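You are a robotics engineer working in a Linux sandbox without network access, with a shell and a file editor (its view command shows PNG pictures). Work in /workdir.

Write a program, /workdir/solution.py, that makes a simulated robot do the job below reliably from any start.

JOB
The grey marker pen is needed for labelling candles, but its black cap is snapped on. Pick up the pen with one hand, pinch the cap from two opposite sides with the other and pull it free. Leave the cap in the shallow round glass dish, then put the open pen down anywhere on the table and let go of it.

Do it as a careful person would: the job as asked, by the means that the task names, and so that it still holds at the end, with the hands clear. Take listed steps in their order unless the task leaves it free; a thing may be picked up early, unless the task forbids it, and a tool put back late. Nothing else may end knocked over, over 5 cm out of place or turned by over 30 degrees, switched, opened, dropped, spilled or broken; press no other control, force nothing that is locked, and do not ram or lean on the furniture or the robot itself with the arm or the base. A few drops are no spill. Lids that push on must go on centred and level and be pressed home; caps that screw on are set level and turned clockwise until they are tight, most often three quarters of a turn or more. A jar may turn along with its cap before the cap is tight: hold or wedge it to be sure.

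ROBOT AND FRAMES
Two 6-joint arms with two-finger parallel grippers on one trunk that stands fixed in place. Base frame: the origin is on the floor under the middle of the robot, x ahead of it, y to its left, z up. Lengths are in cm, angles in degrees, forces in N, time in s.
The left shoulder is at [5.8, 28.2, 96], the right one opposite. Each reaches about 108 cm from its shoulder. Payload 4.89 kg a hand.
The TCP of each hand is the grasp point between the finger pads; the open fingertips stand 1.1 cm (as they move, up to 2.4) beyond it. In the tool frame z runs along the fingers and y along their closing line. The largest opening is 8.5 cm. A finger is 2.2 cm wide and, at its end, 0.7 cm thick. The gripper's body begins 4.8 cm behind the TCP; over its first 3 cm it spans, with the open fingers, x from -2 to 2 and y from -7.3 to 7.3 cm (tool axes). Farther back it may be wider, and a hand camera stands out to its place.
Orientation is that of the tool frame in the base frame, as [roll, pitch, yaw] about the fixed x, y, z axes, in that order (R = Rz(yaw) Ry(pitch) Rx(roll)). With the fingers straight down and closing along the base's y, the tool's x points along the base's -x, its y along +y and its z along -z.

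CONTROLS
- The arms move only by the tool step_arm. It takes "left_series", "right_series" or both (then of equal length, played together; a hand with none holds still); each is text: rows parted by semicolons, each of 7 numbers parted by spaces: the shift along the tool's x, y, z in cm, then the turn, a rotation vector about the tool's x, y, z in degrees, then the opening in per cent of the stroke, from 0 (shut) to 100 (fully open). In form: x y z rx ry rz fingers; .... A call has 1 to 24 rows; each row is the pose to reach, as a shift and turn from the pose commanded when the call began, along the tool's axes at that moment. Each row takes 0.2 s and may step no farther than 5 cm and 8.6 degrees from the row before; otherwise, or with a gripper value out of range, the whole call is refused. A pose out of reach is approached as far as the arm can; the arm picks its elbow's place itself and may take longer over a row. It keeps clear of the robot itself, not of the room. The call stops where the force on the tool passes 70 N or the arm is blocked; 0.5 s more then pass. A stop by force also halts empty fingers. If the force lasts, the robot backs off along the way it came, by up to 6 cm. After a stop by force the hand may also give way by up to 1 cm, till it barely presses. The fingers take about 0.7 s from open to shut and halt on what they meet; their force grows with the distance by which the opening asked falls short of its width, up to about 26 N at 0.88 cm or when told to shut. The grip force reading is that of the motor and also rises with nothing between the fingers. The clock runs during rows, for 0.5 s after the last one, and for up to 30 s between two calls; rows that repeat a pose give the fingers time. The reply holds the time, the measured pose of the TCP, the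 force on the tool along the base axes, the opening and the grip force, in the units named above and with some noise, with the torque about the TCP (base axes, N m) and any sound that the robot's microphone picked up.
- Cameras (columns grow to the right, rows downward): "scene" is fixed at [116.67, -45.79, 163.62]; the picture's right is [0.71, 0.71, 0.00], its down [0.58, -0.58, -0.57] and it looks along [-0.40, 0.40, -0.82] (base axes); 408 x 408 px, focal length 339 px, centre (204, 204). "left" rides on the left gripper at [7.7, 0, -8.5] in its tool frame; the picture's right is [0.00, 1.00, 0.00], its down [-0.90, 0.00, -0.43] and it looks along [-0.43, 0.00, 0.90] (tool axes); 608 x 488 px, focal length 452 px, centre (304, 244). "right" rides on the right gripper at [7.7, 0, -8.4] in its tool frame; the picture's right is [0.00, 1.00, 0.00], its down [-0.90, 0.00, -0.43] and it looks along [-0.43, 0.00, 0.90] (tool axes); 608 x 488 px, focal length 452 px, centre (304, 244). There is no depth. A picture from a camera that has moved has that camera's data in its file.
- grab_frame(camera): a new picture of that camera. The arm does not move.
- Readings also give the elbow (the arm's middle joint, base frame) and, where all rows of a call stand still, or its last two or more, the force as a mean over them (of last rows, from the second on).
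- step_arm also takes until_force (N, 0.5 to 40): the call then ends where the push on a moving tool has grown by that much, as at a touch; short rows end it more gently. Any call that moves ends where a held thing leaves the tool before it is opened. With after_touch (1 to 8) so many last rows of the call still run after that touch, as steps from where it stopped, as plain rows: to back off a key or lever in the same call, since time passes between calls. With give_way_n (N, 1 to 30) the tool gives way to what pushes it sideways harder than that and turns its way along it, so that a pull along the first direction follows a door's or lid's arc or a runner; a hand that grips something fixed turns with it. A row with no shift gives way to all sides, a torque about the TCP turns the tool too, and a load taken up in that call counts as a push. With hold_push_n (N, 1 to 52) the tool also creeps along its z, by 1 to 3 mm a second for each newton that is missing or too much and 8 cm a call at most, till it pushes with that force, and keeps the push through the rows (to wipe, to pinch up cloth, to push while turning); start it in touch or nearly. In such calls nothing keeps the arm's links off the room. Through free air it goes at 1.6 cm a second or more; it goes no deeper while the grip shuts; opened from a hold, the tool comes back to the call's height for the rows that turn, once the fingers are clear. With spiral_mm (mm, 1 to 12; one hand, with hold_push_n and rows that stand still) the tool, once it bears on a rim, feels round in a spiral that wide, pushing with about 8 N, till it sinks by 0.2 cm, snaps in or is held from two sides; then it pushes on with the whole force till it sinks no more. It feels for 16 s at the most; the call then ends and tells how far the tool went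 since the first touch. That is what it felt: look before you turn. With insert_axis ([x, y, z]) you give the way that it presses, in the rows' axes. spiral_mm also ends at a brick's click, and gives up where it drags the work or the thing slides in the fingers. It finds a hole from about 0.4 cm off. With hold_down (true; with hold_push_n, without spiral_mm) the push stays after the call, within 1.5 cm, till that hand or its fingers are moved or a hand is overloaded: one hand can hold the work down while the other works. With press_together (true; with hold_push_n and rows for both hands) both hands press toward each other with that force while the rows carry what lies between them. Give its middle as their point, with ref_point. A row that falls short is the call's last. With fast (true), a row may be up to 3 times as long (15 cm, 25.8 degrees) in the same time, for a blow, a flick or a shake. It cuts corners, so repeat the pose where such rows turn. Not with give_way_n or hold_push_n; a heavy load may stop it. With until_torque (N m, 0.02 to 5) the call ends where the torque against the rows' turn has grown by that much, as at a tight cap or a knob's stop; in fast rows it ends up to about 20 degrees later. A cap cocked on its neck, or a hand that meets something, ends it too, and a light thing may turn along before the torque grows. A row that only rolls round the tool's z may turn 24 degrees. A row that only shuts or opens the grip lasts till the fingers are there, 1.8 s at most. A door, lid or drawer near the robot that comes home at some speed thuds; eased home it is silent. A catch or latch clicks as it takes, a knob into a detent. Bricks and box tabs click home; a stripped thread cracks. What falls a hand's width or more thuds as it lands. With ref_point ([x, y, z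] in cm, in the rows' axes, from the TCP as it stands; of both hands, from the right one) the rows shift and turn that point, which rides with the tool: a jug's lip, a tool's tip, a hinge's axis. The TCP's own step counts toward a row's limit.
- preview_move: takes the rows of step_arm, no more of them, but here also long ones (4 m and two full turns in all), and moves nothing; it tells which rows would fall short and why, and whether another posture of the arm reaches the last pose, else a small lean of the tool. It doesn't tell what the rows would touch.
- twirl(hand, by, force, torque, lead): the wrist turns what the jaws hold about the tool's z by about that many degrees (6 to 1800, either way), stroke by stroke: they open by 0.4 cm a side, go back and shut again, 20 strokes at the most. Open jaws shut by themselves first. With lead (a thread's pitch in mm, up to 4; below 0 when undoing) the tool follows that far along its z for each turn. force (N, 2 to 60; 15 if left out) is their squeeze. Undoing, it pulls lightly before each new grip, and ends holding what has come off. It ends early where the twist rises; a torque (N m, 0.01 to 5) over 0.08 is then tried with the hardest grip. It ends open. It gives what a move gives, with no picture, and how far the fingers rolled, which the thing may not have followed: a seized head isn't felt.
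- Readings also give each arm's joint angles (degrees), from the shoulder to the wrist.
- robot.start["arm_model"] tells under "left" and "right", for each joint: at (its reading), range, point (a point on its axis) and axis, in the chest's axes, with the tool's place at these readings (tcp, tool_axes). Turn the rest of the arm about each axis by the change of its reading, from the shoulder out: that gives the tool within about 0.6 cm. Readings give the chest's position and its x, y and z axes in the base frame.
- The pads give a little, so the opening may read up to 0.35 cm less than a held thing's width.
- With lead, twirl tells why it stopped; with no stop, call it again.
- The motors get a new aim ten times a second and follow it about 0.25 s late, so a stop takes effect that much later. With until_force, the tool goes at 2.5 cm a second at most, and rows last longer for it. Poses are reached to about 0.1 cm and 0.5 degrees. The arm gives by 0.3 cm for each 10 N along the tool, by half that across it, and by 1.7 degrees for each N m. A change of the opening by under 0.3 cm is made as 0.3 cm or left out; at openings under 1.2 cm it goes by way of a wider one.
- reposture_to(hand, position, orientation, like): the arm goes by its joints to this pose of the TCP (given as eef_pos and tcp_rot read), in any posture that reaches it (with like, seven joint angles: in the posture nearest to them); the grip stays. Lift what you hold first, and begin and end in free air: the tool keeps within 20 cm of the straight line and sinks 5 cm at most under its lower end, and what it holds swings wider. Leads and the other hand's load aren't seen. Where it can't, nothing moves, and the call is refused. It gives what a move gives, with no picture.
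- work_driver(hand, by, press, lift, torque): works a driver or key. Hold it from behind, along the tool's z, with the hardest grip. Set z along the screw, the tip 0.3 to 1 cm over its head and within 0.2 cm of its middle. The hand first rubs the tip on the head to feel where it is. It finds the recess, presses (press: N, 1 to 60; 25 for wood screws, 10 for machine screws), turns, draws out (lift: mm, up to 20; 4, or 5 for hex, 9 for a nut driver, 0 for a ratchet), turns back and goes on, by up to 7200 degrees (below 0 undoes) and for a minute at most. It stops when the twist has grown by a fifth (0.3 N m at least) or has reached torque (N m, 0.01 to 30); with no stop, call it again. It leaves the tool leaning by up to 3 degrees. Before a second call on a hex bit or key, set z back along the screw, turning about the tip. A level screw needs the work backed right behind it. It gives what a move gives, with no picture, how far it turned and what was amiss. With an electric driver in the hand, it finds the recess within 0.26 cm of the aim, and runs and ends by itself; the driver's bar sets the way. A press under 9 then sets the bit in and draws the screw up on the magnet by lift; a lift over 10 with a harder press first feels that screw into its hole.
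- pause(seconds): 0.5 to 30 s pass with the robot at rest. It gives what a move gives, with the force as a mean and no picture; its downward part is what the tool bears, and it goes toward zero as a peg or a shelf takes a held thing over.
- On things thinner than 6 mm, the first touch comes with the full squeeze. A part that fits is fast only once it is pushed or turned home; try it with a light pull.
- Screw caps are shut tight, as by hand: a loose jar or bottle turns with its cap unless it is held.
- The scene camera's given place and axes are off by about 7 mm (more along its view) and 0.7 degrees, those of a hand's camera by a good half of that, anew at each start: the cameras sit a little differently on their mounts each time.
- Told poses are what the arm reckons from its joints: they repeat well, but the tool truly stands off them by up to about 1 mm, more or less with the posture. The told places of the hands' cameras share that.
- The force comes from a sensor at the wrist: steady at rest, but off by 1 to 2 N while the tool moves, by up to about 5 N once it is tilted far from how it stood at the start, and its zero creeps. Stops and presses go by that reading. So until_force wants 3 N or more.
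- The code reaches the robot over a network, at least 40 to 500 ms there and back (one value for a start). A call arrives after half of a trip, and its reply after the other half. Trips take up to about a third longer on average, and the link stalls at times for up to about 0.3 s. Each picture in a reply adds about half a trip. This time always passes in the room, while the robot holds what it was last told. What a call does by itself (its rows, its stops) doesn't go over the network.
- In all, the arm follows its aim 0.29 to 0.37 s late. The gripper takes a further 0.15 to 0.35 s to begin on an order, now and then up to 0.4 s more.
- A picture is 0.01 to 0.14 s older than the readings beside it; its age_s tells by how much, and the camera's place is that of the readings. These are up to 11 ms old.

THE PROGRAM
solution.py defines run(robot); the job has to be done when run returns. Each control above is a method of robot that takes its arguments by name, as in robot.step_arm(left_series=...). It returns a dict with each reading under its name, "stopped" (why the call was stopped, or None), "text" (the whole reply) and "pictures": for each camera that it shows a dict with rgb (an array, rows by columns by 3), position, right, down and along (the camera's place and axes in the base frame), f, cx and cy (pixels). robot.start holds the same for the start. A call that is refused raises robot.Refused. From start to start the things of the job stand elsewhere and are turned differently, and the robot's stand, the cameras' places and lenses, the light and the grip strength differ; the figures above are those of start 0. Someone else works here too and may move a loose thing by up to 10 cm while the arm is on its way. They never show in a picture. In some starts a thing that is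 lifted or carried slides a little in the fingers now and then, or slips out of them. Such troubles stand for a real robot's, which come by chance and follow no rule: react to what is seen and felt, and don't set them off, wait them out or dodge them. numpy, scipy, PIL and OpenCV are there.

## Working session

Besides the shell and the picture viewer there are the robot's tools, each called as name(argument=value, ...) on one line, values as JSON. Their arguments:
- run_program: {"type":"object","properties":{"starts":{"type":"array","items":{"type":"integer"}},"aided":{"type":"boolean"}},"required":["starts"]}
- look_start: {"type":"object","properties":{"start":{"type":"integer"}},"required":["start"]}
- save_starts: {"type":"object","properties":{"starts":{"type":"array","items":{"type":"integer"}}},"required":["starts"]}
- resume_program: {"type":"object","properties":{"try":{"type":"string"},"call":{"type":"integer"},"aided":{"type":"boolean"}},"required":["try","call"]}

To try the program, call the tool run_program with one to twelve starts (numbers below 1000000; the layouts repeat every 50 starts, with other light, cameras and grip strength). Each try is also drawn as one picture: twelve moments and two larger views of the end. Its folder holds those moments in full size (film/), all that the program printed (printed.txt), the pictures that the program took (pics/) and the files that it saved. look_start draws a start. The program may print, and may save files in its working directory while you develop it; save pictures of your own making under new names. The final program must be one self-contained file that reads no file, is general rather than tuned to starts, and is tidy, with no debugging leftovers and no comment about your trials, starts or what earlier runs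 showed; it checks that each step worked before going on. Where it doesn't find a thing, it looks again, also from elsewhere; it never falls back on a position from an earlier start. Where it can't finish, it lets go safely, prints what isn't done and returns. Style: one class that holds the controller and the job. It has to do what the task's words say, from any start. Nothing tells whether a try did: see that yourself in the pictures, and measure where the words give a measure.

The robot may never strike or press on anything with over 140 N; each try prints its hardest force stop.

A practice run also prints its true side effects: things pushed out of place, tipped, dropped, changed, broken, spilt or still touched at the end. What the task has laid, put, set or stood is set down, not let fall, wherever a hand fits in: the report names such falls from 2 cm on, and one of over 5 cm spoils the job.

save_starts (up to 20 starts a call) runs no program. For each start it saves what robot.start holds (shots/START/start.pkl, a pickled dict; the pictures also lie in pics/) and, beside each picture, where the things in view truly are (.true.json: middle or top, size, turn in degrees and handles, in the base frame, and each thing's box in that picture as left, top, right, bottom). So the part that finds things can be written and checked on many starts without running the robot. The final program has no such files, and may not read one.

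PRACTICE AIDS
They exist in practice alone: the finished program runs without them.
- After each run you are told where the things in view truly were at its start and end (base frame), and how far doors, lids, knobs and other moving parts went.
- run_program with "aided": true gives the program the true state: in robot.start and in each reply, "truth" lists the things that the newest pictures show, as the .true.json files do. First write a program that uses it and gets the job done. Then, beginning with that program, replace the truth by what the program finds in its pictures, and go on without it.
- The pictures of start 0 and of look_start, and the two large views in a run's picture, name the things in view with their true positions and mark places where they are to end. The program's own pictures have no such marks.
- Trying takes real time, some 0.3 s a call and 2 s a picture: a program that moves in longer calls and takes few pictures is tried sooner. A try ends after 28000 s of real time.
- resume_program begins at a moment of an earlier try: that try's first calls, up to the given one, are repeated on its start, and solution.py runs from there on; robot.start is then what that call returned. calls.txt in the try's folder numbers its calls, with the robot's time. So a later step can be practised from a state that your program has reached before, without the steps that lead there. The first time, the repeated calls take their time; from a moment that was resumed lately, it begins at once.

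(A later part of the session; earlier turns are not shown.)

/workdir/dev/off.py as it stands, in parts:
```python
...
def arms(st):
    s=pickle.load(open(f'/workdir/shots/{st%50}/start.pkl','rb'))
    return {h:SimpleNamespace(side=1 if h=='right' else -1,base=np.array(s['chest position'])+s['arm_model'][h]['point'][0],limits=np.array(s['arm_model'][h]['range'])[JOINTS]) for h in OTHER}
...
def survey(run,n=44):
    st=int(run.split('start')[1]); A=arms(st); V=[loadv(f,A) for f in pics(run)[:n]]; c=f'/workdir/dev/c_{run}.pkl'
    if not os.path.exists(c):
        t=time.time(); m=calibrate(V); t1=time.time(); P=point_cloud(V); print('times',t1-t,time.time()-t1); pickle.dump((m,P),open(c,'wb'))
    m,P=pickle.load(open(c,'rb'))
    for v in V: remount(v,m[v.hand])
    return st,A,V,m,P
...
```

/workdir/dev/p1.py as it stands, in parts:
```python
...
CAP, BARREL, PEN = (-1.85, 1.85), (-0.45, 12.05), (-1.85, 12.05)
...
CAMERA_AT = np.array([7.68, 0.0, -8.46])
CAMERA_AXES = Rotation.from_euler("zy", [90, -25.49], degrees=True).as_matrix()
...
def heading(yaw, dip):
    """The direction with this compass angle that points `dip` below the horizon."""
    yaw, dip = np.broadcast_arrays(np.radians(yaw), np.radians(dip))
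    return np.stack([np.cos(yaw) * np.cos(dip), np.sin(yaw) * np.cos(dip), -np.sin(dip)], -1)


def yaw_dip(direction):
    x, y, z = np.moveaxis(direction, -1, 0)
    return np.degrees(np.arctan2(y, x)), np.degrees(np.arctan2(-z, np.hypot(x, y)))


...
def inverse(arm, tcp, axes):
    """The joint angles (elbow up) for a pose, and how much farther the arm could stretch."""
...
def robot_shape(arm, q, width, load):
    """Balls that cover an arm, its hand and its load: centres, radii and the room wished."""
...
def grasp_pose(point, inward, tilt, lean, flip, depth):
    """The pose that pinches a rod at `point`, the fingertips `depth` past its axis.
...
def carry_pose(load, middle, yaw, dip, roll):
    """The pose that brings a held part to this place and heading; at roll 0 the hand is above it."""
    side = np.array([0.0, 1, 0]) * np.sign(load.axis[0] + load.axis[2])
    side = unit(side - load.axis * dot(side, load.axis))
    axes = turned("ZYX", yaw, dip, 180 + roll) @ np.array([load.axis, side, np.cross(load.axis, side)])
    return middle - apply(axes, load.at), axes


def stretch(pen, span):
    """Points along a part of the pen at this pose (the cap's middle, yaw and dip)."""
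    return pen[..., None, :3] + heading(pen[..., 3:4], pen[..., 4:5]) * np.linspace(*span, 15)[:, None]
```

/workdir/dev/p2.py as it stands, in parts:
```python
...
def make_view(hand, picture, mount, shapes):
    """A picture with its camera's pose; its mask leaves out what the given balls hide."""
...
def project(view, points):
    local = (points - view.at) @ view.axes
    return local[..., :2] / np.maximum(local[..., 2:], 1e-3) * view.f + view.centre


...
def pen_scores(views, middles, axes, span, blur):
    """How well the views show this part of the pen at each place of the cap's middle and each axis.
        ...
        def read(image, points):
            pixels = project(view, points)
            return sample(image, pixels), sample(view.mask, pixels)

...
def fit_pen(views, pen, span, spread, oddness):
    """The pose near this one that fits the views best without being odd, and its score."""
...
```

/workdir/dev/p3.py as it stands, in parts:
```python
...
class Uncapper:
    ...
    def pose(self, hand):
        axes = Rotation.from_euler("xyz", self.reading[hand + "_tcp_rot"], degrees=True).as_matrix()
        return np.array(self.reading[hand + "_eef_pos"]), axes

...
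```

```bash
cd /workdir; cat > /tmp/a4.py <<'E'
exec(open('dev/off.py').read())
rng=np.random.default_rng(1)
run='013_start0'; A=arms(0); m=pickle.load(open(f'runs/{run}/survey.pkl','rb'))[0]
pen=np.array([ 96.91,12.91,84.28,269.68,-9.02]); ax=heading(*pen[3:])
tcp,axes=grasp_pose(pen[:3]+ax*(-1.85+1.2),ax,11.24,11.16,0,.81)
load=SimpleNamespace(at=(pen[:3]-tcp)@axes,axis=ax@axes,span=PEN)
tcp,axes=carry_pose(load,np.array([91.34,27.16,99.06]),-140.2,0,34.74)
sh=robot_shape(A['left'],inverse(A['left'],tcp,axes)[0],1.33,None)
c=np.array([91.1,27.4,99.6]); p=np.array([87,23.3,98.9]); pose=np.r_[c,yaw_dip(p-c)]
V=[]
for n in ['135_right','137_right']:
    f=f'runs/{run}/pics/{n}.png'; j=json.load(open(f[:-4]+'.json')); j['rgb']=cv2.imread(f)[...,::-1].copy(); h='right'
    R=np.column_stack([j['right'],j['down'],j['along']])@CAMERA_AXES.T; p=np.array(j['position'])-R@CAMERA_AT
    v=make_view(h,j,m[h],[robot_shape(A[h],inverse(A[h],p,R)[0],3.6,None),sh]); v.rgb=j['rgb']; V.append(v)
print((pose[:3]-tcp)@axes,heading(*pose[3:])@axes,load)
print([round(pen_scores(V,pose[None,:3],heading(*pose[3:])[None],PEN,b)[0],2) for b in (.35,.17,.09)])
for k in range(8):
    t=time.time(); p0=pose+rng.normal(size=5)*[.5,.5,.5,3,7]*(k>0); p,s=fit_pen(V,p0,PEN,.7 if k else .1,lambda m,a:0)
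    print('   ',p0-pose,'->',p-pose,'%.2f'%s,'%.1fs'%(time.time()-t))
ims=[]
for v in V:
    im=v.rgb[...,::-1].copy(); im[v.mask==0,2]=np.minimum(im[v.mask==0,2].astype(int)+60,255); im=cv2.resize(im,None,fx=3,fy=3,interpolation=cv2.INTER_CUBIC)
    for q in project(v,stretch(pose,PEN)): cv2.circle(im,tuple(int(x) for x in (q+.5)*3),2,(0,255,0),-1)
    cx=int(project(v,stretch(pose,PEN)).mean(0)[0]*3); ims.append(im[330:850,cx-260:cx+260])
cv2.imwrite('/tmp/m.png',np.hstack(ims))
E
python3 /tmp/a4.py
```

```text
[ 0.79 -0.03  1.14] [ 0.94 -0.01  0.34] namespace(at=array([0.64, 0.  , 1.76]), axis=array([0.98, 0.  , 0.19]), span=(-1.85, 12.05))
[np.float64(0.55), np.float64(0.53), np.float64(0.48)]
    [0. 0. 0. 0. 0.] -> [ 0.4   0.33  0.75 -0.73  4.62] 0.66 0.4s
    [ 0.22 -0.27  0.29  1.09  2.06] -> [ 0.52  0.53  0.51 -0.16  3.66] 0.65 0.3s
    [ 0.01  0.27 -0.37 -0.49 -3.37] -> [ 0.55  0.44  0.53 -0.69  3.87] 0.66 0.3s
    [ 0.3   0.02 -0.15 -2.35 -1.8 ] -> [ 0.49  0.51  0.52 -0.19  3.62] 0.65 0.3s
    [  0.    -0.14   0.65   3.02 -18.98] -> [  0.64   0.41   0.36   5.89 -14.81] 0.58 0.3s
    [-0.94 -0.09 -0.21  0.64  1.52] -> [ 0.43  0.45  0.53 -0.14  3.55] 0.65 0.3s
    [ 1.06 -0.56 -0.19  6.13  4.53] -> [ 1.01  0.97  0.23 -0.38  1.18] 0.64 0.3s
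    [ 0.33 -0.26 -0.82  0.5   0.76] -> [1.02 1.18 0.75 0.57 4.24] 0.67 0.3s
```

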